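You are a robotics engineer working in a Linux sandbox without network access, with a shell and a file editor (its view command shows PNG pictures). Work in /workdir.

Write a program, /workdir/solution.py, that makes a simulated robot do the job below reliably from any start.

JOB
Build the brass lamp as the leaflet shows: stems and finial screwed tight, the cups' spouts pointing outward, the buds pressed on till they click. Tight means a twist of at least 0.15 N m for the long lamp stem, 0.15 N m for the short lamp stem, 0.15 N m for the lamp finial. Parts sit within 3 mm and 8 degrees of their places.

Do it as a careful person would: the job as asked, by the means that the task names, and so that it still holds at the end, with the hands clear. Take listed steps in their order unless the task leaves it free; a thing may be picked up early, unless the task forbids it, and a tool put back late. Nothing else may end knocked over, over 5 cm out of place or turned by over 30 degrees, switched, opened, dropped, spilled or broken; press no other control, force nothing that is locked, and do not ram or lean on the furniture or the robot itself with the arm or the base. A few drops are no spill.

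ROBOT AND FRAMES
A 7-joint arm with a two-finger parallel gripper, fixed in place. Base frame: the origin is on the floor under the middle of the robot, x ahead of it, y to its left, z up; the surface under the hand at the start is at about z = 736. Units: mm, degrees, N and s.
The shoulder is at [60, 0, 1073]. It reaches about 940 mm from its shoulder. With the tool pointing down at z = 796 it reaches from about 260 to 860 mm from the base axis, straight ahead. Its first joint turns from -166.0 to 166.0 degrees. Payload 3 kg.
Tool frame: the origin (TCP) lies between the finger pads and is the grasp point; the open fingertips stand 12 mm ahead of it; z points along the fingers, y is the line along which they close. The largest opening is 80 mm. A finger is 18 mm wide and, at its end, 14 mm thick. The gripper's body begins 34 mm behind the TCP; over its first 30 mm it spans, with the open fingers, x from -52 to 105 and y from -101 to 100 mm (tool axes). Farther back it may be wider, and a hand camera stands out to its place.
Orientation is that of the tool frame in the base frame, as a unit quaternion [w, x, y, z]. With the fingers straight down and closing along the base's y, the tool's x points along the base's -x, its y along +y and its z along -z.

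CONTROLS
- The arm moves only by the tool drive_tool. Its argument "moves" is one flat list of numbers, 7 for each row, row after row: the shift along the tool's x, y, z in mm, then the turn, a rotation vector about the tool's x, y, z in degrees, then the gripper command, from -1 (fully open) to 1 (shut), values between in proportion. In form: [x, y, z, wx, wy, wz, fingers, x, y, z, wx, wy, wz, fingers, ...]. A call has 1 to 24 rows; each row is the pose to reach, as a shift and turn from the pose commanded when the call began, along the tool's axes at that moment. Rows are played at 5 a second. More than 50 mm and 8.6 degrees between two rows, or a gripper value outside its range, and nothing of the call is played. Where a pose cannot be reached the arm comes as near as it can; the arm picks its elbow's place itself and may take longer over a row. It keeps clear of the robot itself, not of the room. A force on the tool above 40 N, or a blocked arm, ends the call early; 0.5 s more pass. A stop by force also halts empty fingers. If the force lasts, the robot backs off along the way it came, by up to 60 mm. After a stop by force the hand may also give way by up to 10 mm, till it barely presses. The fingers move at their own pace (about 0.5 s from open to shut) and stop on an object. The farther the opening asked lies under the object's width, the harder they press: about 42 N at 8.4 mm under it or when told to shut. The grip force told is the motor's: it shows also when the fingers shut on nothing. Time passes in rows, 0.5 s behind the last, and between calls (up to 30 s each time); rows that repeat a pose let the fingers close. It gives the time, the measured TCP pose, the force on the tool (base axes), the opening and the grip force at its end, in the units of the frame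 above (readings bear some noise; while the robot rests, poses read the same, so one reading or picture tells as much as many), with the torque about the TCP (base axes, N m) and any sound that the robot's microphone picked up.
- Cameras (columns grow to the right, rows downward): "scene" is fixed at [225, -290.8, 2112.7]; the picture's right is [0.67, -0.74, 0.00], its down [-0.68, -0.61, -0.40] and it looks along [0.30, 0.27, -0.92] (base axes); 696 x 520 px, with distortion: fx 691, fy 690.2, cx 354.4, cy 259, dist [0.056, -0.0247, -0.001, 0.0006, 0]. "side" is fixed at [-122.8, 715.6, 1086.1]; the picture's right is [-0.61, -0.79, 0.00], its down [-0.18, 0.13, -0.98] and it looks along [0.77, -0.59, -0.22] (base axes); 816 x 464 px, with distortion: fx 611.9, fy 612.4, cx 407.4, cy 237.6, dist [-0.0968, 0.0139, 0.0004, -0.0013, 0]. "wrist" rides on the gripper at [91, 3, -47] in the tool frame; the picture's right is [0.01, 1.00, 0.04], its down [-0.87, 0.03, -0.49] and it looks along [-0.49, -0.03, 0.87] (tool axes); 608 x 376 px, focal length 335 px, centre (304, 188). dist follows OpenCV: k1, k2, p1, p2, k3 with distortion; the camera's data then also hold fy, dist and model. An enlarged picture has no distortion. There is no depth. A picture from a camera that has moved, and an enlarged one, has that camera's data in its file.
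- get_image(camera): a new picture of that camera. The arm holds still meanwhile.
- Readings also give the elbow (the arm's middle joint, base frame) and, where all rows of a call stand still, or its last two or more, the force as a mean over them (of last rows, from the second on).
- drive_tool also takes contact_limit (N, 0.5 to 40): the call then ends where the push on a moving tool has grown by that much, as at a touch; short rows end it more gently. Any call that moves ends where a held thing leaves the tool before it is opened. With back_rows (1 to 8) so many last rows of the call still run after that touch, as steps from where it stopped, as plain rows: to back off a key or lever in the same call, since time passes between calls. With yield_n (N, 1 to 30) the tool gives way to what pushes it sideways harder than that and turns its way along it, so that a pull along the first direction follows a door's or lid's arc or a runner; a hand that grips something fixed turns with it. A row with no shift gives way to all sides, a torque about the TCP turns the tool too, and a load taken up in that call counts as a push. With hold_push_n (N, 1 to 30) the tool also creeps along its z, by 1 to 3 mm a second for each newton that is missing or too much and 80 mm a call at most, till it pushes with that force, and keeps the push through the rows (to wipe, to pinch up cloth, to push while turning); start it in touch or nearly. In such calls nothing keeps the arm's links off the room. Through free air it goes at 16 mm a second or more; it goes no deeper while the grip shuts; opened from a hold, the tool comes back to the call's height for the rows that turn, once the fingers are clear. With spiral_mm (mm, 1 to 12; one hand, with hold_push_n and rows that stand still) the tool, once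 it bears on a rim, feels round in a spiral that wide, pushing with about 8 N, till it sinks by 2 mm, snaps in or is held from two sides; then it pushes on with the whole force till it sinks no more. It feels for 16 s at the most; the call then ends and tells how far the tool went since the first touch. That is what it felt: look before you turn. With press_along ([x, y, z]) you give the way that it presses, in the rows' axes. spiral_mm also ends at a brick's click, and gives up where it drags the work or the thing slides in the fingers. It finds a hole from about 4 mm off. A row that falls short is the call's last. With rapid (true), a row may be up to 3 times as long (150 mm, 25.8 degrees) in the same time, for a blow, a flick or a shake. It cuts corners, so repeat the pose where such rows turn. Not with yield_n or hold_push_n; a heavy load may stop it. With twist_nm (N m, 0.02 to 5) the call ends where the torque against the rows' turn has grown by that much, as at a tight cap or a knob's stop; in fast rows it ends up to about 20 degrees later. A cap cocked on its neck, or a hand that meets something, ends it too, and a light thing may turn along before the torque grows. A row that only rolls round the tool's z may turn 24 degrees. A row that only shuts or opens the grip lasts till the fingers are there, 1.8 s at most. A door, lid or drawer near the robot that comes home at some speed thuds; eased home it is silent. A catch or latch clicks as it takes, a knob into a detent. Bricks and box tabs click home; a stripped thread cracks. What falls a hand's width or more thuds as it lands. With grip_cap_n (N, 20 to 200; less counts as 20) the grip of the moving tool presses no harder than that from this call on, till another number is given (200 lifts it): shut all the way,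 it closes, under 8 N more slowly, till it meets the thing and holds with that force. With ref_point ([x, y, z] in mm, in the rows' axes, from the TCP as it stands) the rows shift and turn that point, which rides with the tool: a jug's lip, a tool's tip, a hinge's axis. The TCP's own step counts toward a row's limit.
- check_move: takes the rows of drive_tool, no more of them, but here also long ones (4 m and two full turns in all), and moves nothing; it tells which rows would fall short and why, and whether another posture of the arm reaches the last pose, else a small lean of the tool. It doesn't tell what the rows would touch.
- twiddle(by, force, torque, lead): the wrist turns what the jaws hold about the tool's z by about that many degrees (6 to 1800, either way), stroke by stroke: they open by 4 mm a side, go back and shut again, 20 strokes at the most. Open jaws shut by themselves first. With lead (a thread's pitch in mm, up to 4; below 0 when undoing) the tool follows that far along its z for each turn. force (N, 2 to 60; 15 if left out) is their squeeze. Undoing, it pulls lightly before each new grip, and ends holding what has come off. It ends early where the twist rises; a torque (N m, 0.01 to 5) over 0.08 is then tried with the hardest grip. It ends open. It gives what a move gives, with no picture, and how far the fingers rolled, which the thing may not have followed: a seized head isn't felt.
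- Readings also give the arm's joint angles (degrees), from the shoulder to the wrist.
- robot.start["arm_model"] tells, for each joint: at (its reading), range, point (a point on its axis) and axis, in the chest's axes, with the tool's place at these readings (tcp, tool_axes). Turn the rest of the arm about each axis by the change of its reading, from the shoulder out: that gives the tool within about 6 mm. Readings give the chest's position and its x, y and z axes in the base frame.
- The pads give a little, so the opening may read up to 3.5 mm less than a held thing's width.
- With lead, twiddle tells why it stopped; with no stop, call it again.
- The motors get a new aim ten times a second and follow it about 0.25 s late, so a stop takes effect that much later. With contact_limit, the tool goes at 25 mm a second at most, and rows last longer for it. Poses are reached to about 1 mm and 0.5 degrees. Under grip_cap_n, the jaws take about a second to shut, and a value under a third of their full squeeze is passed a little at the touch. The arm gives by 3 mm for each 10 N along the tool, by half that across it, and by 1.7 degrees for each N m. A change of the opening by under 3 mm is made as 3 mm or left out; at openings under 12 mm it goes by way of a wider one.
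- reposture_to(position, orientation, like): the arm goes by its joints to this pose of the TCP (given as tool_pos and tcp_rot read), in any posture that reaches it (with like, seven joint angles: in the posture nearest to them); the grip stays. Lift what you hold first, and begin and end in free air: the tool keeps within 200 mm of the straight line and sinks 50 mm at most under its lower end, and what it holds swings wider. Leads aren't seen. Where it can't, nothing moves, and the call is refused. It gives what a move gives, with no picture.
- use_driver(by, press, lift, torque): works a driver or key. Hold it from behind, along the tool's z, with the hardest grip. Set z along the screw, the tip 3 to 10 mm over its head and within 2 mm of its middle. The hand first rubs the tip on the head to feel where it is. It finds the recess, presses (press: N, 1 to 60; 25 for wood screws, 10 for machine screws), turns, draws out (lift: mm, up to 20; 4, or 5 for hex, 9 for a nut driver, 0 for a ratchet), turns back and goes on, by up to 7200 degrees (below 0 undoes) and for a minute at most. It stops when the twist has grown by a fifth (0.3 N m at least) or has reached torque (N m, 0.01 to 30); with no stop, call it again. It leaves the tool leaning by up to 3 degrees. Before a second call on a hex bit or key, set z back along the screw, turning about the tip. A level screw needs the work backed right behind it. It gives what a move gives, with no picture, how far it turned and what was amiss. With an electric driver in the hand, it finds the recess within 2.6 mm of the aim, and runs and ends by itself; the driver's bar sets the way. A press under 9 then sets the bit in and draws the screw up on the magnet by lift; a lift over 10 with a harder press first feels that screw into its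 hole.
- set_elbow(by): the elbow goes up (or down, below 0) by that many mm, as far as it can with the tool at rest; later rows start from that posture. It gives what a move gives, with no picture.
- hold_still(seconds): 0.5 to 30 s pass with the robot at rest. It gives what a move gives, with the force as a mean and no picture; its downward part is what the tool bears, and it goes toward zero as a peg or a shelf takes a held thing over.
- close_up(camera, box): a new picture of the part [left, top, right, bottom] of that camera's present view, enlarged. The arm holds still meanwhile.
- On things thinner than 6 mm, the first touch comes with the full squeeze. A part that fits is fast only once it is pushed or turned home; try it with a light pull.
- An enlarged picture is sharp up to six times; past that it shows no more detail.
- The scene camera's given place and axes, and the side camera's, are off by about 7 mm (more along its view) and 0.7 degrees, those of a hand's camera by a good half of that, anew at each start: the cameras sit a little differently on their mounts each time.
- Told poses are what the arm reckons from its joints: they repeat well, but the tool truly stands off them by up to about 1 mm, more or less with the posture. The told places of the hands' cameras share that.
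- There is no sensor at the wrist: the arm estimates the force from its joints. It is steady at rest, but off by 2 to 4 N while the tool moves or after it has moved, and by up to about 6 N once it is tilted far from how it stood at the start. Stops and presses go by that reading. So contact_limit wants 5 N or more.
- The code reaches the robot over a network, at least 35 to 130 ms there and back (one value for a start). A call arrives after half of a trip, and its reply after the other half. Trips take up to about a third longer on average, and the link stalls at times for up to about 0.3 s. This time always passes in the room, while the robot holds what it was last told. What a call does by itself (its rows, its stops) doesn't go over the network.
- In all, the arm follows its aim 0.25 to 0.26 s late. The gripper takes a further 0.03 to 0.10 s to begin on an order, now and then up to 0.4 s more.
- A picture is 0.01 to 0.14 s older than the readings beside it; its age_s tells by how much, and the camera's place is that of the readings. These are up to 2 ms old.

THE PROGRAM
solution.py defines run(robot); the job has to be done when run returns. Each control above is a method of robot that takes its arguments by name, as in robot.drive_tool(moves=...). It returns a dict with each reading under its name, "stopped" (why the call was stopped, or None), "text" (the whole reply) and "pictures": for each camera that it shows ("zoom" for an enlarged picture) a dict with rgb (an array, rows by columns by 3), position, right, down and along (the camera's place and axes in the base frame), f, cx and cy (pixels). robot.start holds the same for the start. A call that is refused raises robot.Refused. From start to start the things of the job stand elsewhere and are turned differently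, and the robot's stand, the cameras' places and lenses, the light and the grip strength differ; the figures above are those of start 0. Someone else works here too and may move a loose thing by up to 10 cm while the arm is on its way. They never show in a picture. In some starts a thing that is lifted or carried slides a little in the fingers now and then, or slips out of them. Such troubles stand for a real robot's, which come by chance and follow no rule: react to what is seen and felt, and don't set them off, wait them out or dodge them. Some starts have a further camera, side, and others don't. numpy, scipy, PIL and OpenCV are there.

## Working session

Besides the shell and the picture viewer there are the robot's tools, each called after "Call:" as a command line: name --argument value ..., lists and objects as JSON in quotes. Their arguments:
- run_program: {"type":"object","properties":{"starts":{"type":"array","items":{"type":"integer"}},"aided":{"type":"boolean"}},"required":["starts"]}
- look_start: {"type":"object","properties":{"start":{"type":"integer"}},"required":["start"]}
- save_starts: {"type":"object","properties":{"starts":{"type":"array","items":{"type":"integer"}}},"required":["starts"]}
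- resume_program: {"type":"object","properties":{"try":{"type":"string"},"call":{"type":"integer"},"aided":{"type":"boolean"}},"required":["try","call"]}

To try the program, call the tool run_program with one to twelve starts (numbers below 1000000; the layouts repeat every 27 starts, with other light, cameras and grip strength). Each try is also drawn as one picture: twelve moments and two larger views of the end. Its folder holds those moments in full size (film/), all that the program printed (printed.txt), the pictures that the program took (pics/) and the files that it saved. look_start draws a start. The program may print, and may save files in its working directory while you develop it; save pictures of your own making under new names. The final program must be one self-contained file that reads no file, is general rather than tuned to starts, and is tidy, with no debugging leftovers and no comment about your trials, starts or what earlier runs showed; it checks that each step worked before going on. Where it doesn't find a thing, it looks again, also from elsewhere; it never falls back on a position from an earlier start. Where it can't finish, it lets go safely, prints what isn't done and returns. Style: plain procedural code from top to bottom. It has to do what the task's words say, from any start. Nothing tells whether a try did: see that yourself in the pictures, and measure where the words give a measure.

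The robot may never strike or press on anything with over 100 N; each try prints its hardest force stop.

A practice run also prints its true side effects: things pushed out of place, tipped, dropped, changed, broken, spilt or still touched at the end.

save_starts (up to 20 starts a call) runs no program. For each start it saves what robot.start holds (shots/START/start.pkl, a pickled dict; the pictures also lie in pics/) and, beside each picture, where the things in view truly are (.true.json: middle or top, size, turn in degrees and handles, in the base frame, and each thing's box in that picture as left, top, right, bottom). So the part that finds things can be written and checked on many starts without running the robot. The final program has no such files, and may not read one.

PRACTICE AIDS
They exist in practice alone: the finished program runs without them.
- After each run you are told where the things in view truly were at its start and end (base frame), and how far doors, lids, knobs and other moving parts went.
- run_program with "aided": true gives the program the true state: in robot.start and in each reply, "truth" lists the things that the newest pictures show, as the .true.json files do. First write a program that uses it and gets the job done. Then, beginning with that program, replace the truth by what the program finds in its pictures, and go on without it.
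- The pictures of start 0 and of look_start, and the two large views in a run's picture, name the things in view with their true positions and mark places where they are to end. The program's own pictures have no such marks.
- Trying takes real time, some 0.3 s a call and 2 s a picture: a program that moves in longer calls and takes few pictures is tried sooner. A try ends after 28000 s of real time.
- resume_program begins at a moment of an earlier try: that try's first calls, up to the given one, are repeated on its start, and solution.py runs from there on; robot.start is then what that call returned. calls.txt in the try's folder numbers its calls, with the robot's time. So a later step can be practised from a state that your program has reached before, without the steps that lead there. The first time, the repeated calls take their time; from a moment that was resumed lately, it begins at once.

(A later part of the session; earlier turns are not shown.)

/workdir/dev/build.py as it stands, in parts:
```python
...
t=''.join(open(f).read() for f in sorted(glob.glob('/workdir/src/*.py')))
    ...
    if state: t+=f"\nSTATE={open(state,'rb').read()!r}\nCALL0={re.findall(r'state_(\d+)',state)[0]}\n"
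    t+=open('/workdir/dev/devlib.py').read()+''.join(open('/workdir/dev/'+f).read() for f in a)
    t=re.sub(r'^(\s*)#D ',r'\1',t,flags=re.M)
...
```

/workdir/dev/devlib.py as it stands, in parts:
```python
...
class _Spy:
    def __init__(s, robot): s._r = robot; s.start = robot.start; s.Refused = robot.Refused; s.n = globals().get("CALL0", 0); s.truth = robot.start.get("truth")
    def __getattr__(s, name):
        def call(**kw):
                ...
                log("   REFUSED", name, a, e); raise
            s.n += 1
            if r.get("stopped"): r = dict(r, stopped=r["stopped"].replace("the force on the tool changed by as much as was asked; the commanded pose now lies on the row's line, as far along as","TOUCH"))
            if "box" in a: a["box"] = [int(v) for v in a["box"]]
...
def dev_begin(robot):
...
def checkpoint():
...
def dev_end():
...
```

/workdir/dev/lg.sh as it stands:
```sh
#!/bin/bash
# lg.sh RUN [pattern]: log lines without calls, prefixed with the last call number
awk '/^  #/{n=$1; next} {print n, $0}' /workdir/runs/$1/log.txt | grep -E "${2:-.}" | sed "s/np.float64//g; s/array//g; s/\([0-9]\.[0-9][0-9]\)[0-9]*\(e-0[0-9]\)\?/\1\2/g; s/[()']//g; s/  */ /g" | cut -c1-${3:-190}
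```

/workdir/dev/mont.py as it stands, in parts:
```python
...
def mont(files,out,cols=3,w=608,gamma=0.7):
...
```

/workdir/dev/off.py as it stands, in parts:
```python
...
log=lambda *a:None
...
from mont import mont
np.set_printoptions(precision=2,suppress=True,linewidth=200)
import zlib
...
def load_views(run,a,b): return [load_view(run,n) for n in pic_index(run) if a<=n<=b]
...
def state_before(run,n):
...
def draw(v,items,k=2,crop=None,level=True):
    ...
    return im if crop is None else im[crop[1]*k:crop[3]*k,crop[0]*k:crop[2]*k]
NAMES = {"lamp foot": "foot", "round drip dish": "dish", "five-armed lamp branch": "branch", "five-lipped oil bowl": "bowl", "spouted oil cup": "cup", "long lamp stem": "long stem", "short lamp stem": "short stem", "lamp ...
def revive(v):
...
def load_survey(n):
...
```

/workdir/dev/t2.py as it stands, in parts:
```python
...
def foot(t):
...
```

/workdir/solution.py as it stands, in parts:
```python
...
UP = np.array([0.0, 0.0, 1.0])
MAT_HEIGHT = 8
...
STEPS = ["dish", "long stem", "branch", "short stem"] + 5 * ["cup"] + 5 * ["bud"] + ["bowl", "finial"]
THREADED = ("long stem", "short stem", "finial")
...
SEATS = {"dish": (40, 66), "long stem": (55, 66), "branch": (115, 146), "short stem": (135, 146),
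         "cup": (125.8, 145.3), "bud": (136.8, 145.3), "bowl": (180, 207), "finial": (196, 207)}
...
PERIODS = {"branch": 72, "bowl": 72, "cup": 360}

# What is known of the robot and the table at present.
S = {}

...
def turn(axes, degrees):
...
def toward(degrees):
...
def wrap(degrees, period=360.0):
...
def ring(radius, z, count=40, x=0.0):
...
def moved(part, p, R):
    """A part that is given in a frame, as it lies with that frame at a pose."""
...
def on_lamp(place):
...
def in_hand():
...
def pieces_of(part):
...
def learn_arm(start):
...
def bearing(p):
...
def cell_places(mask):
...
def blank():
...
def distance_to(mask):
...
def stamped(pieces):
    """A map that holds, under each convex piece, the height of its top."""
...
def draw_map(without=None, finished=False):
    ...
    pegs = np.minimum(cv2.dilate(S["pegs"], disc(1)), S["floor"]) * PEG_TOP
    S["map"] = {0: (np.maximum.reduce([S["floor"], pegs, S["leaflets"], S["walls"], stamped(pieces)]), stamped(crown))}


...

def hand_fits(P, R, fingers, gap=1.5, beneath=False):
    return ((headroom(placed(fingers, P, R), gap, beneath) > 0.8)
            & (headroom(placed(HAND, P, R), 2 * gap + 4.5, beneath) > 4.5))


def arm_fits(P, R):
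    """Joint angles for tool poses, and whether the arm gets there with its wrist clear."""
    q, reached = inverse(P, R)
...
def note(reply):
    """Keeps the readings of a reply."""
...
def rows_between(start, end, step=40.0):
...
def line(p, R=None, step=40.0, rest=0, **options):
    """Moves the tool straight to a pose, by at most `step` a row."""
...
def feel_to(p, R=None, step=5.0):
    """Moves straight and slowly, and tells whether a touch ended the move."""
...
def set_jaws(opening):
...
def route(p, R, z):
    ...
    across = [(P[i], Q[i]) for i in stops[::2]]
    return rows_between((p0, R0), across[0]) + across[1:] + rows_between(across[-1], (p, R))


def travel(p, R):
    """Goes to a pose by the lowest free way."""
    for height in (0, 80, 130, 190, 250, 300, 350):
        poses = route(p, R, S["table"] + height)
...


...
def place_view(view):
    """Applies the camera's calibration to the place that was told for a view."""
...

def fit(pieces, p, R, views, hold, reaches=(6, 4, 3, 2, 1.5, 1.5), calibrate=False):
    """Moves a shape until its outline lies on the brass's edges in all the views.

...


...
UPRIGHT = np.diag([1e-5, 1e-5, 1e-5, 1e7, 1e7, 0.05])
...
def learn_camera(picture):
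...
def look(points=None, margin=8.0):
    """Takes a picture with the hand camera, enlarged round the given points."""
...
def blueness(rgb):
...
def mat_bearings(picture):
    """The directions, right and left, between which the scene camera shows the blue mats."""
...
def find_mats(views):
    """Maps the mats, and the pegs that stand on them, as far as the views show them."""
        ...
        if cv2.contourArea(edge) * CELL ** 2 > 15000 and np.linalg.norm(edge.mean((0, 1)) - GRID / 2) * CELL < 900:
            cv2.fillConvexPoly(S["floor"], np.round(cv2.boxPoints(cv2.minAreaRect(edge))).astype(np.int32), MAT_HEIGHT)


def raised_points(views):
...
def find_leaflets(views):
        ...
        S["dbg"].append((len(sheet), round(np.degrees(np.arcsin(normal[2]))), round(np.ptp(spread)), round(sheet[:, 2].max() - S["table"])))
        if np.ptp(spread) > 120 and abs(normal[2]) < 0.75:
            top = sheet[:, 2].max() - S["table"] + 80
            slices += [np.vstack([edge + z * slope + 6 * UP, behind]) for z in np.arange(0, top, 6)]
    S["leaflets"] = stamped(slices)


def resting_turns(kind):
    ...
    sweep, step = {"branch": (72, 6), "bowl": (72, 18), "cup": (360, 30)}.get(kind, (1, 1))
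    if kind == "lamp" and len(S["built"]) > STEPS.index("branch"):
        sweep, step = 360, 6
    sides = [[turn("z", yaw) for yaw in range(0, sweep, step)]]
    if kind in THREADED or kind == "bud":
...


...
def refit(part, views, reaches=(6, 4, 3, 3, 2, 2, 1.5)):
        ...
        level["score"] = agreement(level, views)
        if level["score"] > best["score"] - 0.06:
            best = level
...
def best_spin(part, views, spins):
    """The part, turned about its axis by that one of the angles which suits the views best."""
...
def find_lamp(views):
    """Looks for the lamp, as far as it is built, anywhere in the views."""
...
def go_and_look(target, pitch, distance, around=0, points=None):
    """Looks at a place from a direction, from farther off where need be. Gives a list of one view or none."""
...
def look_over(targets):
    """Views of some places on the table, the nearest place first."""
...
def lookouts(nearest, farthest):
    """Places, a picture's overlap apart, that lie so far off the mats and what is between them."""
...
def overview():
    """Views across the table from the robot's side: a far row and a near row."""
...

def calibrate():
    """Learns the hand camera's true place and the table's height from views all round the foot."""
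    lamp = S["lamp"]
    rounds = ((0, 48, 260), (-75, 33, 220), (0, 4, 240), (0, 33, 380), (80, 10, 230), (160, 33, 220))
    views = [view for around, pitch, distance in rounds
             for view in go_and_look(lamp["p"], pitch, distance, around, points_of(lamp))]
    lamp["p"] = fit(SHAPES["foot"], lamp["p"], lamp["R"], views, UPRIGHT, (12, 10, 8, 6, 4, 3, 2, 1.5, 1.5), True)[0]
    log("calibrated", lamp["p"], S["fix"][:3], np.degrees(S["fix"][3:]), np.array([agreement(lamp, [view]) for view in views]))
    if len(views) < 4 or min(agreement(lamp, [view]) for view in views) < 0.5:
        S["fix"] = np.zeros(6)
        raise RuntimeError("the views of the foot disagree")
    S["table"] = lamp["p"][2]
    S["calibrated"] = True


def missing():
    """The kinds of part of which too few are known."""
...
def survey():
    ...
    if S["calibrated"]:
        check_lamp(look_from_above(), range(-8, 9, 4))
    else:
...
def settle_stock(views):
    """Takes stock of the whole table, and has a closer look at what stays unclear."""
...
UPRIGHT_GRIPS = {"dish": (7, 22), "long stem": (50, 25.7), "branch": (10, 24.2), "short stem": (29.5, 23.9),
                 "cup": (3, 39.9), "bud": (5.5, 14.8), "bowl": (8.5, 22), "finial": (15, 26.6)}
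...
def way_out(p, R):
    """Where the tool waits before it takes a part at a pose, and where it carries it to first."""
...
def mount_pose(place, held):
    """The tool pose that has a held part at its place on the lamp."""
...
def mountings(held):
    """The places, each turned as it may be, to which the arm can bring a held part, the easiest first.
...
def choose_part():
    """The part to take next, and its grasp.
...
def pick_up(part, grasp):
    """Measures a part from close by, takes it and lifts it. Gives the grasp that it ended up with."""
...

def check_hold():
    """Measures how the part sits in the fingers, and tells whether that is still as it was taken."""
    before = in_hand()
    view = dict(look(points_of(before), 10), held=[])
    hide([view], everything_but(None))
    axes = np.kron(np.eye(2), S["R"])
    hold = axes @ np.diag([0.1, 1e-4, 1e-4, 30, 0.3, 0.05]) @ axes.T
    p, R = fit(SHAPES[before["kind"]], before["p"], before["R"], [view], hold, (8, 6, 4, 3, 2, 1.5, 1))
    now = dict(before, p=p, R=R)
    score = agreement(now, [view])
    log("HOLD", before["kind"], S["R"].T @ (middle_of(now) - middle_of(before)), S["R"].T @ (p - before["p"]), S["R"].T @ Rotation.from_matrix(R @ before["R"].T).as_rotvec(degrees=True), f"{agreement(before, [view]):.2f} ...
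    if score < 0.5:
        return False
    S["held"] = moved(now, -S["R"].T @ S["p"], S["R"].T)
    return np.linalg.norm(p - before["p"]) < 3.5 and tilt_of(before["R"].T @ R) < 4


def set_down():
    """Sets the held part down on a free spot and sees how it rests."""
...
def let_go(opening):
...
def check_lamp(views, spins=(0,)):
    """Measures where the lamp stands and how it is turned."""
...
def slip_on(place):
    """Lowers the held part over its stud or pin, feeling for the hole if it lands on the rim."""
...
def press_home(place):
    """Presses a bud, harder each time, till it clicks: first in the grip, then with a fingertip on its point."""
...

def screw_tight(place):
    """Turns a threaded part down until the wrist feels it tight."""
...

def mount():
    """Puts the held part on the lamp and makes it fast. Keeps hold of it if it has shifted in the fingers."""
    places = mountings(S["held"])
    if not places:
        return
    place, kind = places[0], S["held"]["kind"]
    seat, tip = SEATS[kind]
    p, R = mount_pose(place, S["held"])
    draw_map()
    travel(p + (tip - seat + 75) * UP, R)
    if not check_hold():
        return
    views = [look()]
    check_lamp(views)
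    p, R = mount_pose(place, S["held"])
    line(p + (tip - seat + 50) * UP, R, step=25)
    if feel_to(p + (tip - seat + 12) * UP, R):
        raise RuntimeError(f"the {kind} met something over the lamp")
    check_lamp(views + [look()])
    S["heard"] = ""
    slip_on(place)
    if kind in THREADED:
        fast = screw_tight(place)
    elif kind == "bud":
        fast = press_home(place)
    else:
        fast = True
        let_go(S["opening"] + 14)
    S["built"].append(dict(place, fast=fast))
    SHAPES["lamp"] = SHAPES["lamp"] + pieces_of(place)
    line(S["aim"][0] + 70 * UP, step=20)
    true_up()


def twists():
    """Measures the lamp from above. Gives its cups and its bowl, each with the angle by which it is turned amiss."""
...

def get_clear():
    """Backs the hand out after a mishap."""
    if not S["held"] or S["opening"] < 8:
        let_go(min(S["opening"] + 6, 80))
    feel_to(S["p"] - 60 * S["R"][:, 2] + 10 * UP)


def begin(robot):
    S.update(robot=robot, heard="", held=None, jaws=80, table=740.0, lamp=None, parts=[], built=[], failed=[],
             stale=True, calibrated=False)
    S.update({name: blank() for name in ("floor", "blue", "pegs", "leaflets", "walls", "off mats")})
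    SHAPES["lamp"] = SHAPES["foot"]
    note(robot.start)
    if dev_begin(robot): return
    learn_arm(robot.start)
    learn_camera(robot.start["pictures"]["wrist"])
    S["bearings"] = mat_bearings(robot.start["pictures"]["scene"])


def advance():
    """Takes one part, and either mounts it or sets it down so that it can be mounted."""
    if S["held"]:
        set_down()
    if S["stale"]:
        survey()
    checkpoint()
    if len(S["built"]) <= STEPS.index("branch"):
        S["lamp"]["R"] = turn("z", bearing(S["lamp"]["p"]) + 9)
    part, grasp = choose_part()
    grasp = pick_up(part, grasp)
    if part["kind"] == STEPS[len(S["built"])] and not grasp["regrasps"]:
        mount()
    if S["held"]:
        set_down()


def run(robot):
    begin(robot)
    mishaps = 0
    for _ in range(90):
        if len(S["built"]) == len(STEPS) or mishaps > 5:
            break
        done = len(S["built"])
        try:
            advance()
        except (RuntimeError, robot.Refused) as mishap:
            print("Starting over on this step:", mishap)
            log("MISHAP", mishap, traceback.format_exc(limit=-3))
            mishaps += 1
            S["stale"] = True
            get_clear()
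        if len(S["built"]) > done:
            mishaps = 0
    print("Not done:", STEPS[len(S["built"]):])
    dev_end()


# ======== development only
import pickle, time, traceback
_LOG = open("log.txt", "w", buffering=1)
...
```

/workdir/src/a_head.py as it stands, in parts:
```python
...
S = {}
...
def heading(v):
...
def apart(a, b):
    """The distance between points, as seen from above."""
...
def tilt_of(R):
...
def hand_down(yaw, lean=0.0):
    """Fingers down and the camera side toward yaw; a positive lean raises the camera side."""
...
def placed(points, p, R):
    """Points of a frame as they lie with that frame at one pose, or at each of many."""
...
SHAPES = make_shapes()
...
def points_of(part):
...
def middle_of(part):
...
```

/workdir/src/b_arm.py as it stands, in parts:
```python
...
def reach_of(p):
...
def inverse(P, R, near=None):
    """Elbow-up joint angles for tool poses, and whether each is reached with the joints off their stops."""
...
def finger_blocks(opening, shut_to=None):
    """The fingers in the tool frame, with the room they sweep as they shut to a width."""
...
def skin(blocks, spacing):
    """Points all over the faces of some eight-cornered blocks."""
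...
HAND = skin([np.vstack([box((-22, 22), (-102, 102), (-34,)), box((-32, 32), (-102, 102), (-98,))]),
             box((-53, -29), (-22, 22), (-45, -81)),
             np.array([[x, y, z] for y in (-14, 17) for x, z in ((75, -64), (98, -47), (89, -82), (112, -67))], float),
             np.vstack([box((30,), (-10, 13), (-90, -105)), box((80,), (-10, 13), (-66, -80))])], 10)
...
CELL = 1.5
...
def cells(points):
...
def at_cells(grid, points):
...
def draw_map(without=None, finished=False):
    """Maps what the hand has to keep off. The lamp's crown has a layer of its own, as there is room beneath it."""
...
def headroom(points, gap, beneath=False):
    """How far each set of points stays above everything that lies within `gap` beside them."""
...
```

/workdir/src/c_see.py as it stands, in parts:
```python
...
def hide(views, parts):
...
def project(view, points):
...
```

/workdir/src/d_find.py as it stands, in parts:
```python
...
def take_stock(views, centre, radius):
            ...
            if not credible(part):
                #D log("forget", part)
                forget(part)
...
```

```bash
cd /workdir && cat dev/t6.py; ls runs/014_start4/*.pkl | tr '\n' ' '; dev/lg.sh 014_start4 "STOCK" 200 | head -3; grep -A16 "^STOCK" runs/014_start4/log.txt | tail -17 | cut -c1-100
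```

```text
"""dry run of the planner on stock states"""
from off import *
standing_lean=lambda a:np.degrees(np.arctan2(a[0],-a[2]))
for n in map(int,sys.argv[1:]):
    S.clear(); S.update(pickle.load(open(f'../tmp/stock{n}.pkl','rb'))); S.update(built=[],failed=[],walls=blank(),held=None); SHAPES['lamp']=SHAPES['foot']
    things = [cell_places(S["floor"]), S["shoulder"] + ring(150, 0)] + [part["p"] for part in S["parts"]]
    S["walls"][distance_to(stamped([np.vstack(things)])) > 150] = WALL
    S["lamp"]["R"] = turn("z", bearing(S["lamp"]["p"]) + 9); print('== start',n)
    for it in range(36):
        if len(S['built'])==16: break
        t0=time.time()
        try: part,g=choose_part()
        except RuntimeError as e: print(e); break
        p,R=g['p'],g['R']; S['p'],S['R']=p,R; S['held']=dict(moved(part,-R.T@p,R.T),taken=R); forget(part); S['opening']=g['width']-1
        s=f"{part['kind']:10} r{reach_of(middle_of(part)):.0f} d{apart(middle_of(part),S['lamp']['p']):.0f} t{tilt_of(part['R']):.0f} rg{g['regrasps']} c{g['cost']:.0f} lean{standing_lean(R[2]):.0f} q{inverse(p,R)[0][0].round()}"
        t1=time.time()
        if part['kind']==STEPS[len(S['built'])] and not g['regrasps']:
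            pl=mountings(S['held'])[0]; S['built'].append(pl); SHAPES['lamp']=SHAPES['lamp']+pieces_of(pl); S['p'],S['R']=mount_pose(pl,S['held']); s+=' MOUNT'
        else:
            o=plan_set_down(); S['parts'].append(as_left(o)); S['p'],S['R']=o['p'],o['R']
            s+=f" -> r{reach_of(o['spot']):.0f} d{apart(o['spot'],S['lamp']['p']):.0f} c{o['cost']:.0f} lean{standing_lean(o['R'][2]):.0f} tilt{tilt_of(o['R']@S['held']['R']):.0f} q{inverse(o['p'],o['R'])[0][0].round()}"
        S['held']=None
        if 'MOUNT' not in s: print(s.replace('. ',' ').replace('  ',' '),f'{t1-t0:.1f}+{time.time()-t1:.1f}s')
runs/014_start4/state_107.pkl runs/014_start4/state_132.pkl runs/014_start4/state_157.pkl runs/014_start4/state_188.pkl runs/014_start4/state_219.pkl runs/014_start4/state_288.pkl runs/014_start4/state_312.pkl runs/014_start4/state_337.pkl runs/014_start4/state_363.pkl runs/014_start4/state_388.pkl runs/014_start4/state_436.pkl runs/014_start4/state_484.pkl runs/014_start4/state_534.pkl runs/014_start4/state_57.pkl runs/014_start4/state_584.pkl runs/014_start4/state_632.pkl runs/014_start4/state_82.pkl #57 STOCK [] 
#288 STOCK [] 
#436 STOCK [] 
STOCK [] 
   short stem [328.81 654.06 746.28] r=707 tilt=0 0.94 
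   branch [311.57 791.49 746.27] r=831 tilt=0 0.83 
   long stem [260.55 555.69 760.53] r=591 tilt=89 0.90 
   bowl [821.53 324.48 745.43] r=828 tilt=0 0.89 
   cup [582.65 298.   746.05] r=602 tilt=0 0.93 
   cup [564.39 178.95 736.88] r=535 tilt=0 0.92 
   cup [448.81 245.04 737.67] r=460 tilt=0 0.94 
   cup [651.73 238.65 745.8 ] r=638 tilt=0 0.94 
   cup [776.22 159.51 736.95] r=734 tilt=0 0.92 
   bud [664.05 331.18 753.29] r=689 tilt=90 0.93 
   bud [652.21 359.24 753.48] r=693 tilt=90 0.99 
   bud [754.75 244.76 753.34] r=737 tilt=90 0.95 
   finial [315.72 277.97 748.3 ] r=378 tilt=87 0.92 
   bud [655.42  88.81 744.68] r=602 tilt=90 0.94 
   bud [233.33 393.34 737.88] r=430 tilt=0 0.92
CHECKPOINT 632 built 1 cpu 75
```

```bash
cd /workdir/dev && cat >> off.py <<'EOF'
def map_image(centre,half=330,k=1.4,marks=()):
    low,crown=S['map'][0]; h=np.maximum(low,crown)
    im=cv2.applyColorMap(np.clip(np.sqrt(h)*16,0,255).astype(np.uint8),cv2.COLORMAP_TURBO)
    c=cells(np.asarray(centre,float)).astype(int); r=int(half/CELL)
    im=cv2.copyMakeBorder(im,400,400,400,400,0); im=cv2.resize(im[c[1]-r+400:c[1]+r+400,c[0]-r+400:c[0]+r+400],None,fx=k,fy=k,interpolation=cv2.INTER_NEAREST)
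    for pts,col in marks:
        for u in np.reshape((cells(pts)-c+r)*k,(-1,2)): cv2.circle(im,tuple(u.astype(int)),1,col,-1)
    return im[::-1]
EOF
cat > t9.py <<'EOF'
from off import *
state_before('014_start4',640)
part=[p for p in S['parts'] if p['kind']=='long stem'][0]
print(part['p'],part['R'][:,2],S['table'])
draw_map(part)
G=lying_grasps(part); P=np.array([g['p'] for g in G]); R=np.array([g['R'] for g in G])
for gap in (6,3,1.5):
    f=headroom(placed(skin(finger_blocks(36.6,29.6),4),P,R),gap,True)>0.8; h=headroom(placed(HAND,P,R),2*gap+4.5,True)>4.5
    print(gap,len(G),f.sum(),h.sum(),(f&h).sum())
a=map_image(S['lamp']['p'],420,1.4,[(points_of(part)[::4],(255,255,255))])
b=map_image(middle_of(part),70,8.4,[(points_of(part),(255,255,255))])
mont([a,b],'../tmp/m.png',2,700)
EOF
python3 t9.py
```

```text
[260.55 555.69 760.53] [0.73 0.68 0.01] 737.921726126491
6 560 0 0 0
3 560 0 0 0
1.5 560 0 0 0
```

View /workdir/tmp/m.png

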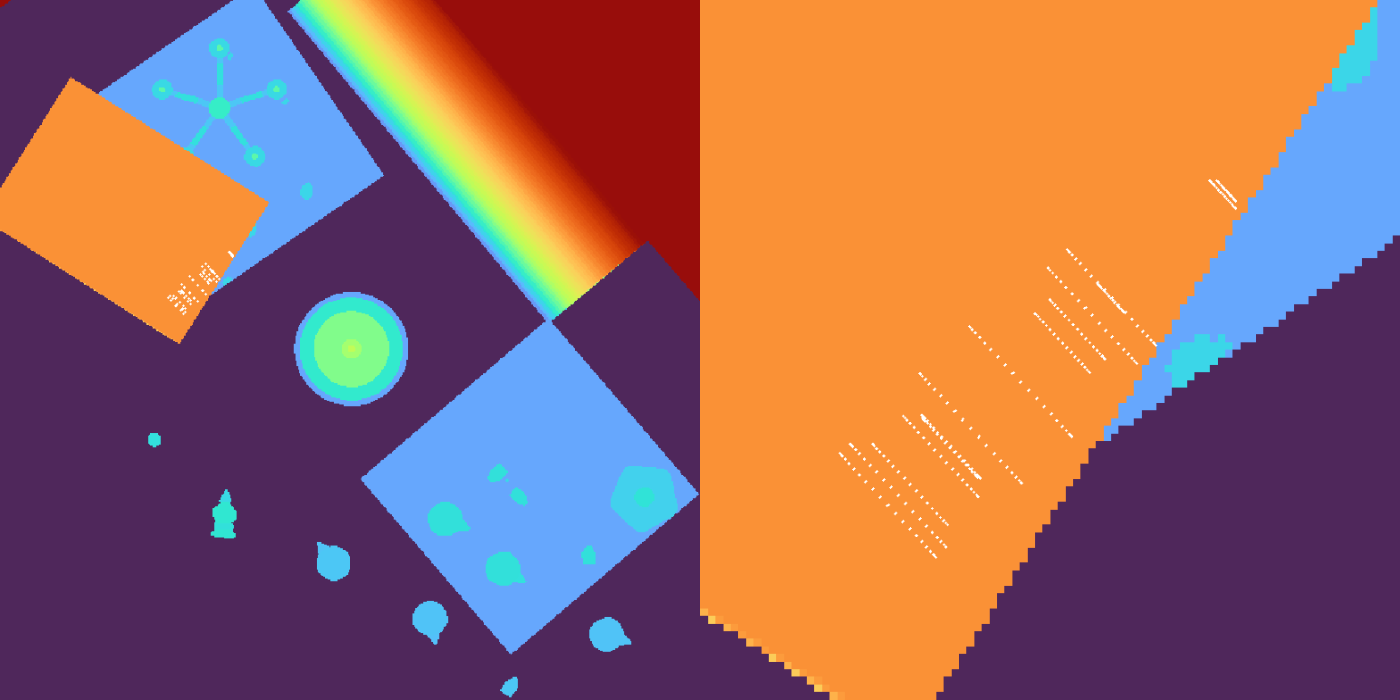

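```bash
cd /workdir/dev && cat > t9.py <<'EOF'
from off import *
state_before('014_start4',640)
V=load_views('014_start4',585,606); print([v['n'] for v in V])
find_leaflets(V[:10]); print(S['dbg'])
pts=raised_points(V[:10]); draw_map()
a=map_image(S['lamp']['p'],700,0.75,[(pts,(255,255,255))])
m=steep_sheet(pts); rest=np.delete(pts,m,0); m2=rest[steep_sheet(rest)]; print(m2[::4].round())
ims=[]
for v in V[:10]:
    im=v['rgb'][...,::-1].copy()
    for u in project(v,m2): cv2.circle(im,tuple(u.astype(int).clip(-9999,9999)),2,(0,0,255),-1)
    ims.append(im)
mont([a]+[ims[k] for k in (0,1,4,5,6,9)],'../tmp/m.png',3,500)
EOF
python3 t9.py
```

```text
[588, 590, 592, 594, 596, 598, 600, 602, 604, 606]
[(521, 30, 431, 229), (95, -8, 138, 67)]
[[330. 649. 759.]
 [321. 654. 777.]
 [321. 653. 759.]
 [282. 589. 768.]
 [270. 575. 769.]
 [259. 558. 760.]
 [325. 652. 777.]
 [281. 585. 771.]
 [259. 554. 765.]
 [325. 649. 785.]
 [291. 598. 766.]
 [273. 576. 768.]
 [339. 655. 790.]
 [320. 651. 779.]
 [260. 557. 761.]
 [326. 651. 783.]
 [298. 598. 767.]
 [263. 560. 760.]
 [337. 651. 794.]
 [321. 654. 776.]
 [274. 578. 766.]
 [330. 648. 778.]
 [334. 647. 802.]
 [274. 578. 767.]]
```

```bash
cd /workdir/dev && cat > t9.py <<'EOF'
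from off import *
for n in (2,4,7,18,21,24):
    w,c,near,T=load_survey(n); S['held']=None
    find_leaflets(w); print(n,S['dbg'])
for run,a,b in (('014_start4',1,21),('014_start4',235,256),('014_start0',1,21),('014_start7',1,21),('014_start7',35,56)):
    state_before(run,b); V=load_views(run,a,b); find_leaflets(V[:10]); print(run,len(V),S['dbg'])
EOF
python3 t9.py
```

```text
2 [(367, 30, 440, 215)]
4 [(438, 30, 405, 234)]
7 [(493, 29, 414, 212), (90, 52, 189, 72)]
18 [(403, 31, 412, 199)]
21 [(288, 30, 446, 205)]
24 [(525, 30, 399, 235), (55, 67, 217, 37)]
014_start4 10 [(536, 30, 409, 234), (40, 42, 50, 58), (85, 20, 179, 71)]
014_start4 8 [(475, 29, 403, 229)]
014_start0 10 [(450, 30, 400, 201), (70, 2, 146, 76)]
014_start7 10 [(596, 29, 407, 215), (191, 54, 207, 70), (75, 12, 32, 69), (63, 2, 28, 81)]
014_start7 9 [(601, 29, 418, 211), (145, 70, 232, 52), (64, 8, 25, 79), (59, 59, 194, 57)]
```

```bash
cd /workdir/dev && cat > t9.py <<'EOF'
from off import *
state_before('014_start7',640); S['held']=None
V=load_views('014_start7',641,662); print([v['n'] for v in V]); print(S['lamp']['p'],S['search'])
find_leaflets(V); print(S['dbg'], at_cells(S['leaflets'],S['lamp']['p']))
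state_before('014_start7',640); S['held']=None
hide(V,[])
large = sorted((patch for view in V for patch in patches(view) if patch["area"] > 7000), key=lambda patch: (not patch["whole"], patch["scale"]))
for pa in large: 
    g=guesses(pa,['lamp'])[:1]
    print(pa['view']['n'],pa['place'].round(),round(pa['area']),round(pa['size']),pa['whole'],[(x['p'].round(),round(x['score'],2),round(heading(x['R'][:,0]))) for x in g])
print(heading(S['lamp']['R'][:,0]))
import json
for n in range(27):
    T=json.load(open(glob.glob(f'../shots/{n}/pics/*scene.true.json')[0])); T=T['things'] if isinstance(T,dict) else T
    print(n,[round(reach_of(np.array(x['centre']))) for x in T if x['name']=='lamp foot'],end='; ')
EOF
python3 t9.py
```

```text
[642, 646, 648, 650, 652, 654, 656, 658, 660, 662]
[505.89  30.24 739.45] 170
[(599, 30, 434, 216), (132, 33, 186, 160), (85, 54, 184, 146), (43, 30, 352, 116)] 108
656 [558. -16. 753.] 34822 282 True [(array([505.,  30., 737.]), 0.76, 156)]
662 [547.  88. 753.] 32378 281 True [(array([508.,  32., 737.]), 0.73, -132)]
660 [545.  53. 753.] 31199 276 True [(array([506.,  32., 737.]), 0.72, 84)]
658 [556.  16. 753.] 32584 282 True [(array([507.,  30., 737.]), 0.74, 84)]
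652 [631.  21. 753.] 18872 245 False []
650 [619.  14. 753.] 23276 331 False [(array([554.,  31., 737.]), 0.27, -30)]
646 [629.  87. 753.] 22046 297 False [(array([537.,  31., 737.]), 0.19, -12)]
648 [614.  65. 753.] 21753 331 False [(array([545.,  41., 737.]), 0.32, -174)]
9.230376530557315
0 [595]; 1 [545]; 2 [600]; 3 [586]; 4 [649]; 5 [586]; 6 [620]; 7 [538]; 8 [632]; 9 [536]; 10 [630]; 11 [609]; 12 [681]; 13 [637]; 14 [643]; 15 [514]; 16 [555]; 17 [481]; 18 [527]; 19 [569]; 20 [635]; 21 [510]; 22 [669]; 23 [622]; 24 [549]; 25 [571]; 26 [483]; 
```

```bash
cd /workdir/dev && cat > t9.py <<'EOF'
from off import *
ims=[]
for a,b,c in ((601,606,(723,-87)),(743,748,(741,-234)),(769,774,(625,-185)),(921,926,(617,-186)),(629,634,(519,-207))):
    state_before('014_start7',a); S['held']=None
    V=load_views('014_start7',a,b)
    part=min(S['parts'],key=lambda p:apart(p['p'],np.array([*c,0])))
    hide(V,everything_but(part))
    p,R=fit(SHAPES['bud'],part['p'],part['R'],V,FREE,(6,4,3,3,2,2,1.5)); fr=dict(part,p=p,R=R)
    l=dict(part,p=np.append(middle_of(fr)[:2],S['table']+8*(p[2]>S['table']+4)),R=np.eye(3)); l['p'],l['R']=fit(SHAPES['bud'],l['p'],l['R'],V,RESTING,(3,2,1.5))
    print(p,round(tilt_of(R),1),round(agreement(fr,V),2),l['p'],round(agreement(l,V),2))
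    v=V[-1]; u=project(v,middle_of(l)).astype(int)
    ims+=[draw(v,[('bud',x['p'],x['R'])],5,(u[0]-35,u[1]-35,u[0]+35,u[1]+35)) for x in (fr,l)]
mont(ims[0::2]+ims[1::2],'../tmp/m.png',5,280)
EOF
python3 t9.py
```

```text
[723.15 -86.79 746.7 ] 9.7 0.92 [722.41 -85.5  747.25] 0.85
[ 741.57 -233.83  746.97] 10.4 0.94 [ 740.17 -234.41  747.32] 0.87
[ 625.8  -185.37  746.97] 10.3 0.94 [ 624.4  -186.01  747.28] 0.86
[ 617.78 -186.16  746.97] 3.4 0.96 [ 617.2  -186.03  747.09] 0.94
[ 520.29 -206.65  739.16] 7.0 0.98 [ 519.38 -206.86  739.27] 0.95
```

View /workdir/tmp/m.png

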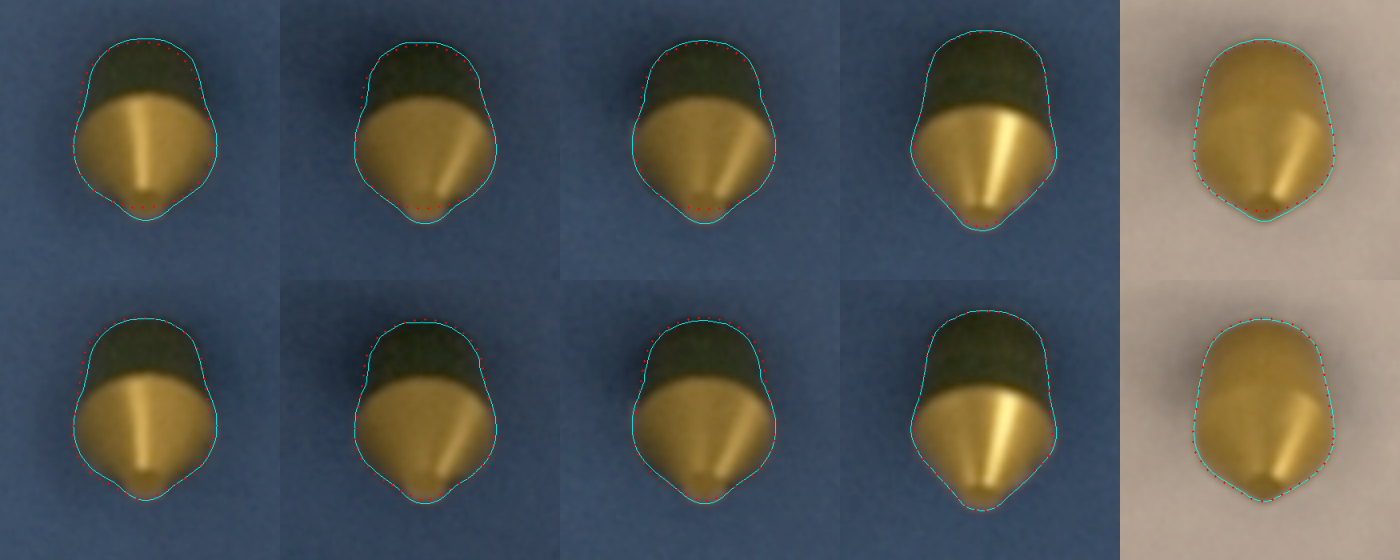

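```bash
cd /workdir && cat > dev/ed.py <<'EOF'
def sub(f,a,b):
    p='/workdir/'+f; t=open(p).read(); assert t.count(a)==1,(f,t.count(a),a[:60]); open(p,'w').write(t.replace(a,b))
def func(f,name,new):
    import re
    p='/workdir/'+f; t=open(p).read()
    m=re.search(r'(?ms)^def '+name+r'\(.*?(?=\n\n\n\S|\n?\Z)',t); assert m,name
    open(p,'w').write(t[:m.start()]+new.strip('\n')+t[m.end():] if new.strip() else t[:m.start()]+t[m.end()+3:])
A,B,C,D,E,F=['src/'+n+'.py' for n in 'a_head b_arm c_see d_find e_plan f_build'.split()]
EOF
cat > /tmp/p1.py <<'EOF'
import sys; sys.path.insert(0,'/workdir/dev')
from ed import *
# walls apart from the heights
sub(B,'S["leaflets"], S["walls"], stamped(pieces)]','S["leaflets"], stamped(pieces)]')
func(B,'hand_fits','''
def hand_fits(P, R, fingers, gap=1.5, beneath=False):
    """Whether fingers and hand have room at tool poses, and stay over what has been looked at."""
    body = placed(HAND, P, R)
    return ((headroom(placed(fingers, P, R), gap, beneath) > 0.8) & (headroom(body, 2 * gap + 4.5, beneath) > 4.5)
            & ~at_cells(S["unseen"], body).any(-1))
''')
sub(B,'''    return rows_between((p0, R0), across[0]) + across[1:] + rows_between(across[-1], (p, R))''',
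'''    return rows_between((p0, R0), across[0]) + across + across[-1:] + rows_between(across[-1], (p, R))''')
sub(B,'''    """Goes to a pose by the lowest free way."""
    for height in (0, 80, 130, 190, 250, 300, 350):''','''    """Goes to a pose by the lowest free way."""
    for height in (0, 80, 130, 190, 250, 300, 350):''')
sub(D,'''        if np.ptp(spread) > 120 and abs(normal[2]) < 0.75:
            top = sheet[:, 2].max() - S["table"] + 80
            slices += [np.vstack([edge + z * slope + 6 * UP, behind]) for z in np.arange(0, top, 6)]''',
'''        top = np.percentile(sheet[:, 2], 95) - S["table"]
        if np.ptp(spread) > 120 and top > 120 and 0.15 < normal[2] < 0.75:
            slices += [np.vstack([edge + z * slope + 6 * UP, behind]) for z in np.arange(0, top + 100, 6)]''')
sub(D,'''    if kind == "lamp" and len(S["built"]) > STEPS.index("branch"):
        sweep, step = 360, 6
''','''    if kind == "lamp" and len(S["built"]) > STEPS.index("branch"):
        return [[turn("z", yaw) @ S["lamp"]["R"] for yaw in range(-33, 36, 6)]]
''')
sub(D,'''        if level["score"] > best["score"] - 0.06:''','''        if level["score"] > best["score"] - (0.06 if side == 90 else 0.15):''')
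func(D,'calibrate','''
def calibrate():
    """Learns the hand camera's true place and the table's height from views all round the foot."""
    lamp, views = S["lamp"], []
    for around, pitch, distance, aside in ((0, 38, 360, 170), (-75, 33, 220, 100), (0, 4, 240, -100), (0, 30, 178, 0),
                                           (80, 15, 230, -100), (160, 30, 178, 0), (80, 35, 240, 100)):
        target = lamp["p"] + aside * toward(bearing(lamp["p"]) + around + 90)
        views += go_and_look(target, pitch, distance, around + bearing(lamp["p"]) - bearing(target), points_of(lamp))
    lamp["p"] = fit(SHAPES["foot"], lamp["p"], lamp["R"], views, UPRIGHT, (12, 10, 8, 6, 4, 3, 2, 1.5, 1.5), True)[0]
    #D log("calibrated", lamp["p"], S["fix"][:3], np.degrees(S["fix"][3:]), np.array([agreement(lamp, [view]) for view in views]))
    if len(views) < 4 or min(agreement(lamp, [view]) for view in views) < 0.5:
        S["fix"] = np.zeros(6)
        raise RuntimeError("the views of the foot disagree")
    S["table"] = lamp["p"][2]
    S["calibrated"] = True
''')
func(D,'survey','''
def find_bearings():
    """The first look at the table: finds the foot and the leaflets, and calibrates the camera. Gives its views."""
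    views = overview()
    find_leaflets(views)
    if not find_lamp(views):
        S["bearings"] = S["bearings"] + [-8, 8]
        raise RuntimeError("the lamp's foot isn't to be seen")
    draw_map()
    calibrate()
    for view in views:
        place_view(view)
    find_leaflets(views)
    tones = np.concatenate([blueness(view["rgb"])[(view["level"] < 0) & (view["fingers"] == 0)] for view in views[-4:]])
    S["mat tone"] = np.percentile(tones, [35, 95]).mean()
    find_mats(views)
    return views


def survey():
    """Finds the mats and the loose parts, looking farther and closer while any is missing."""
    S["jaws"], S["search"] = 80, 170
    draw_map()
    views = [] if S["calibrated"] else find_bearings()
    views += look_over(lookouts(0, 70))
    find_mats(views)
    settle_stock(views)
    if missing():
        S["search"] = 400
        settle_stock(views + look_over(lookouts(70, 260)) + overview())
    things = [cell_places(S["floor"]), S["shoulder"] + ring(150, 0)] + [part["p"] for part in S["parts"]]
    S["unseen"] = distance_to(stamped([np.vstack(things)])) > 150
    S["stale"] = False
    #D log("STOCK", missing(), *[f"\\n   {p['kind']} {p['p']} r={reach_of(p['p']):.0f} tilt={tilt_of(p['R']):.0f} {p['score']:.2f}" for p in S["parts"]])
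''')
sub(D,'''np.round(cv2.boxPoints(cv2.minAreaRect(edge))).astype(np.int32), MAT_HEIGHT)
''','''np.round(cv2.boxPoints(cv2.minAreaRect(edge))).astype(np.int32), MAT_HEIGHT)
    S["off mats"] = distance_to(stamped([np.vstack([cell_places(S["floor"]), points_of(S["lamp"])])]))
''')
sub(D,'#D log("forget", part)','''#D log("forget", part["kind"], part["p"], f"tilt {tilt_of(part['R']):.0f} score {part['score']:.2f}")''')

func(F,'check_hold','''
def check_hold():
    """Measures how the part sits in the fingers, and tells whether that is still much as it was taken."""
    before = in_hand()
    view = dict(look(points_of(before), 10), held=[])
    hide([view], everything_but(None))
    axes, now, best = np.kron(np.eye(2), S["R"]), before, 0.4
    for turning in ([1e4, 1e4, 1e4], [30, 0.3, 0.05]):
        hold = axes @ np.diag([0.1, 1e-4, 1e-4] + turning) @ axes.T
        p, R = fit(SHAPES[before["kind"]], before["p"], before["R"], [view], hold, (8, 6, 4, 3, 2, 1.5, 1))
        score = agreement(dict(before, p=p, R=R), [view])
        #D log("HOLD", before["kind"], S["R"].T @ (middle_of(dict(before, p=p, R=R)) - middle_of(before)), S["R"].T @ Rotation.from_matrix(R @ before["R"].T).as_rotvec(degrees=True), f"{agreement(before, [view]):.2f} -> {score:.2f}", "taken" * int(score > best + 0.12))
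        if score > best + 0.12:
            now, best = dict(before, p=p, R=R), score
    S["held"] = moved(now, -S["R"].T @ S["p"], S["R"].T)
    return np.linalg.norm(now["p"] - before["p"]) < 6 and tilt_of(before["R"].T @ now["R"]) < 4
''')
func(F,'look_from_above','''
def look_from_above(distance=230):
    draw_map()
    top = S["lamp"]["p"] + min(points_of(S["lamp"])[:, 2].max() - S["table"], 140) * UP
    views = [view for pitch, around in ((0, 0), (12, 50), (12, -50)) for view in go_and_look(top, pitch, distance, around)]
    if not views:
        raise RuntimeError("the lamp is out of reach")
    return views


def relocate_lamp():
    """Finds the lamp anew, in case it has been moved."""
    if not find_lamp(look_from_above(340)) and not find_lamp(overview()):
        raise RuntimeError("the lamp isn't to be seen")
    check_lamp(look_from_above(), range(-8, 9, 4))
''')
func(F,'screw_tight','''
def screw_tight():
    """Turns a threaded part down until the wrist feels it tight."""
    S["held"], rolled = None, 0
    while rolled < 2800:
        reply = note(S["robot"].twiddle(by=1800, lead=1.25, torque=0.25))
        S["jaws"] = S["opening"]
        rolled += max(reply["fingers rolled"], 200)
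        #D log("SCREW", rolled, S["p"][2], reply["stopped"])
        if "torque" in (reply["stopped"] or "") and rolled > 1100:
            return True
    return False


def record(built):
    S["built"] = built
    SHAPES["lamp"] = SHAPES["foot"] + [piece for place in built for piece in pieces_of(place)]
''')
func(F,'mount','''
def mount():
    """Puts the held part on the lamp and makes it fast. Keeps hold of it if it has shifted in the fingers."""
    draw_map()
    places = mountings(S["held"])
    if not places:
        return
    place, kind = places[0], S["held"]["kind"]
    seat, tip = SEATS[kind]
    p, R = mount_pose(place, S["held"])
    above = p + (tip - seat + 75) * UP
    beside = [above + side * R[:, 1] for side in (120, -120) if kind in ("cup", "bud")]
    travel(min((q for q in beside if arm_fits(q, R)[1][0]), key=lambda q: apart(q, S["p"]), default=above), R)
    if not check_hold():
        return
    line(above, R)
    views = [look()]
    check_lamp(views)
    p, R = mount_pose(place, S["held"])
    line(p + (tip - seat + 50) * UP, R, step=25)
    if feel_to(p + (tip - seat + 12) * UP, R):
        raise RuntimeError(f"the {kind} met something over the lamp")
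    check_lamp(views + [look()])
    S["heard"] = ""
    slip_on(place)
    place = dict(place, held=S["held"], fast=True)
    if kind in THREADED:
        place["fast"] = screw_tight()
    elif kind == "bud":
        place["fast"] = press_home(place)
    else:
        let_go(S["opening"] + 14)
    record(S["built"] + [place])
    line(S["aim"][0] + 70 * UP, step=20)
''')
func(F,'twists','''
def measure_twists():
    """Measures from above by how much the cups and the bowl are turned amiss."""
    views = look_from_above()
    check_lamp(views, range(-36, 36, 4))
    for place in S["built"]:
        kind, others = place["kind"], [other for other in S["built"] if other is not place]
        if kind in ("cup", "bowl"):
            hide(views, S["parts"] + [on_lamp(other) for other in others] + [dict(S["lamp"], kind="foot")])
            part = best_spin(on_lamp(place), views, range(0, PERIODS[kind], 6))
            p, R = fit(SHAPES[kind], part["p"], part["R"], views, RESTING, (3, 2, 1.5, 1.5))
            place["twist"] = wrap(heading(R[:, 0]) - heading(on_lamp(place)["R"][:, 0]), PERIODS[kind])
            #D log("   TWIST", kind, p - on_lamp(place)["p"], f"{place['twist']:.1f} score {agreement(dict(part, p=p, R=R), views):.2f} yaw {heading(R[:, 0]):.1f}")
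            if kind == "cup" and agreement(dict(part, p=p, R=R), views) < 0.35:
                record(others)
                raise RuntimeError("a cup isn't on its arm")
''')
func(F,'true_up','''
def turn_back(place):
    """Takes a cup or the bowl where it sits, as it was held before, and turns it back by its twist."""
    p, R = mount_pose(place, place["held"])
    S["jaws"] = UPRIGHT_GRIPS[place["kind"]][1] + 12
    travel(p + 80 * UP, R)
    check_lamp([look()])
    p, R = mount_pose(place, place["held"])
    line(p + 40 * UP, R, step=20)
    if not feel_to(p + UP, R):
        opening = S["jaws"]
        set_jaws(0)
        p, R = mount_pose(dict(place, R=turn("z", -place["twist"]) @ place["R"]), place["held"])
        line(p + UP, R, rest=1)
        set_jaws(opening)
    line(p + 70 * UP, step=20)


def true_up():
    """Checks the lamp, and rights the cups and the bowl for as long as nothing above them is in the hand's way."""
    last = S["built"][-1]["kind"]
    for attempt in range(3):
        measure_twists()
        crooked = [place for place in S["built"] if place["kind"] == {"bud": "cup"}.get(last, last)
                   and abs(place.get("twist", 0)) > 3 + attempt]
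        if not crooked or attempt == 2:
            break
        for place in crooked:
            turn_back(place)
    S["checked"] = len(S["built"])
''')
func(F,'get_clear','''
def get_clear():
    """Backs the hand out after a mishap."""
    if not S["held"] or S["opening"] < 8:
        let_go(min(S["opening"] + 6, 80))
    if S["p"][2] < S["table"] + 270:
        feel_to(S["p"] + (70 * UP if S["held"] else 10 * UP - 60 * S["R"][:, 2]))
''')
func(F,'begin','''
def begin(robot):
    S.update(robot=robot, heard="", held=None, jaws=80, table=740.0, lamp=None, parts=[], failed=[], checked=0,
             stale=True, upset=False, calibrated=False)
    S.update({name: blank() for name in ("floor", "blue", "pegs", "leaflets", "unseen", "off mats")})
    record([])
    note(robot.start)
    #D if dev_begin(robot): return
    S["home"] = S["aim"]
    learn_arm(robot.start)
    learn_camera(robot.start["pictures"]["wrist"])
    S["bearings"] = mat_bearings(robot.start["pictures"]["scene"])


def recover():
    """After a mishap: frees the hand, finds the lamp again and sets down what is still held."""
    get_clear()
    if S["calibrated"]:
        relocate_lamp()
    if S["held"]:
        set_down()
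    S["upset"], S["stale"] = False, True
''')
func(F,'advance','''
def advance():
    """Does the next thing: checks a finished step, or takes a part and mounts it or sets it down ready for that."""
    if S["upset"]:
        recover()
    done = len(S["built"])
    if done != S["checked"] and STEPS[done - 1] not in STEPS[done:]:
        #D checkpoint()
        return true_up()
    if S["stale"]:
        survey()
    #D checkpoint()
    if done <= STEPS.index("branch"):
        S["lamp"]["R"] = turn("z", bearing(S["lamp"]["p"]) + 9)
    part, grasp = choose_part()
    grasp = pick_up(part, grasp)
    if part["kind"] == STEPS[done] and not grasp["regrasps"]:
        mount()
    if S["held"]:
        set_down()


def withdraw():
    """Leaves the hand empty and away from the lamp."""
    if S["upset"]:
        get_clear()
    draw_map()
    if S["held"]:
        p, R = S["held"]["taken"]
        travel(p + 60 * UP, R)
        feel_to(p - 10 * UP, R, step=3)
        let_go(S["opening"] + 9)
        line(way_out(p, R), R, step=20)
    travel(*S["home"])


def shortcomings():
    left = [f"a {kind} isn't mounted" for kind in STEPS[len(S["built"]):]]
    left += [f"a {place['kind']} may not be fast" for place in S["built"] if not place["fast"]]
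    return left + [f"a {place['kind']} is turned amiss" for place in S["built"] if abs(place.get("twist", 0)) > 8]
''')
func(F,'run','''
def run(robot):
    begin(robot)
    patience = PATIENCE
    while S["checked"] < len(STEPS) and patience > 0:
        done = len(S["built"])
        try:
            advance()
        except (RuntimeError, robot.Refused) as mishap:
            print("Trying again:", mishap)
            #D log("MISHAP", mishap, [f.name for f in traceback.extract_tb(mishap.__traceback__)][2:])
            S["upset"] = True
        patience = PATIENCE if len(S["built"]) > done else patience - (3 if S["upset"] else 1)
        #D if S["robot"].t > CAP: break
    try:
        withdraw()
    except (RuntimeError, robot.Refused) as mishap:
        print("The hand stays where it is:", mishap)
    print("Not done: " + "; ".join(shortcomings()) if shortcomings() else "The lamp is built.")
    #D dev_end()
''')
sub(A,'''
# What is known''','''# How many attempts may pass without a part being mounted; a mishap counts as three.
PATIENCE = 36

# What is known''')
sub('dev/devlib.py','s.truth = robot.start.get("truth")','s.truth = robot.start.get("truth"); s.t = 0')
sub('dev/devlib.py','            s.n += 1\n','            s.n += 1; s.t = r.get("clock", s.t)\n')
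sub('dev/devlib.py','linewidth=200)','linewidth=200, legacy="1.25")\nCAP = 2000')
EOF
python3 /tmp/p1.py && sed -i 's/linewidth=200)/linewidth=200,legacy="1.25")/' dev/off.py && python3 dev/build.py none.py && python3 -m pyflakes solution.py 2>&1 | head; grep -n "walls" src/*.py
```

```text
python3.13: No module named pyflakes
```

```bash
cd /workdir/dev && cat > t9.py <<'EOF'
from off import *
state_before('014_start7',640); S['held']=None
for h,d in ((140,230),(140,340),(66,230)):
  print(h,d)
  for pitch,around in ((0,0),(12,50),(12,-50),(0,90),(0,-90),(0,150),(0,180),(0,-150),(15,0),(25,0),(25,40),(25,-40),(12,100),(12,-100),(35,0)):
    ok=[]
    for r in range(420,800,20):
        t=table_point(10,r)+h*UP; R=hand_down(bearing(t)+180+around,tilt_of(S['mount'][1])-pitch); q,f=inverse(aim(t,R,d),R)
        if f[0]: ok.append(r)
    print('  ',pitch,around,ok[:1],ok[-1:],end=';')
  print()
for h in (150,235,300):
    print(h,[r for r in range(600,900,5) if inverse(table_point(10,r)+h*UP,hand_down(10+9))[1][0]][-1])
EOF
python3 t9.py
```

```text
140 230
   0 0 [420] [600];   12 50 [420] [700];   12 -50 [420] [700];   0 90 [420] [760];   0 -90 [420] [760];   0 150 [440] [780];   0 180 [500] [780];   0 -150 [440] [440];   15 0 [420] [680];   25 0 [420] [760];   25 40 [420] [760];   25 -40 [420] [760];   12 100 [420] [780];   12 -100 [420] [780];   35 0 [420] [780];
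140 340
   0 0 [420] [560];   12 50 [420] [680];   12 -50 [420] [700];   0 90 [420] [740];   0 -90 [420] [740];   0 150 [420] [780];   0 180 [440] [780];   0 -150 [] [];   15 0 [420] [680];   25 0 [420] [760];   25 40 [420] [760];   25 -40 [420] [760];   12 100 [420] [760];   12 -100 [420] [760];   35 0 [420] [780];
66 230
   0 0 [420] [600];   12 50 [420] [720];   12 -50 [420] [720];   0 90 [420] [780];   0 -90 [420] [780];   0 150 [440] [780];   0 180 [520] [780];   0 -150 [440] [440];   15 0 [420] [700];   25 0 [420] [780];   25 40 [420] [780];   25 -40 [420] [780];   12 100 [420] [780];   12 -100 [420] [780];   35 0 [420] [780];
150 805
235 795
300 785
```

```bash
cd /workdir && python3 - <<'EOF'
import sys; sys.path.insert(0,'/workdir/dev')
from ed import *
sub(F,"((0, 0), (12, 50), (12, -50))","((5, -80), (22, 0), (5, 85))")
EOF
python3 dev/build.py none.py
```

```text
(no output)
```

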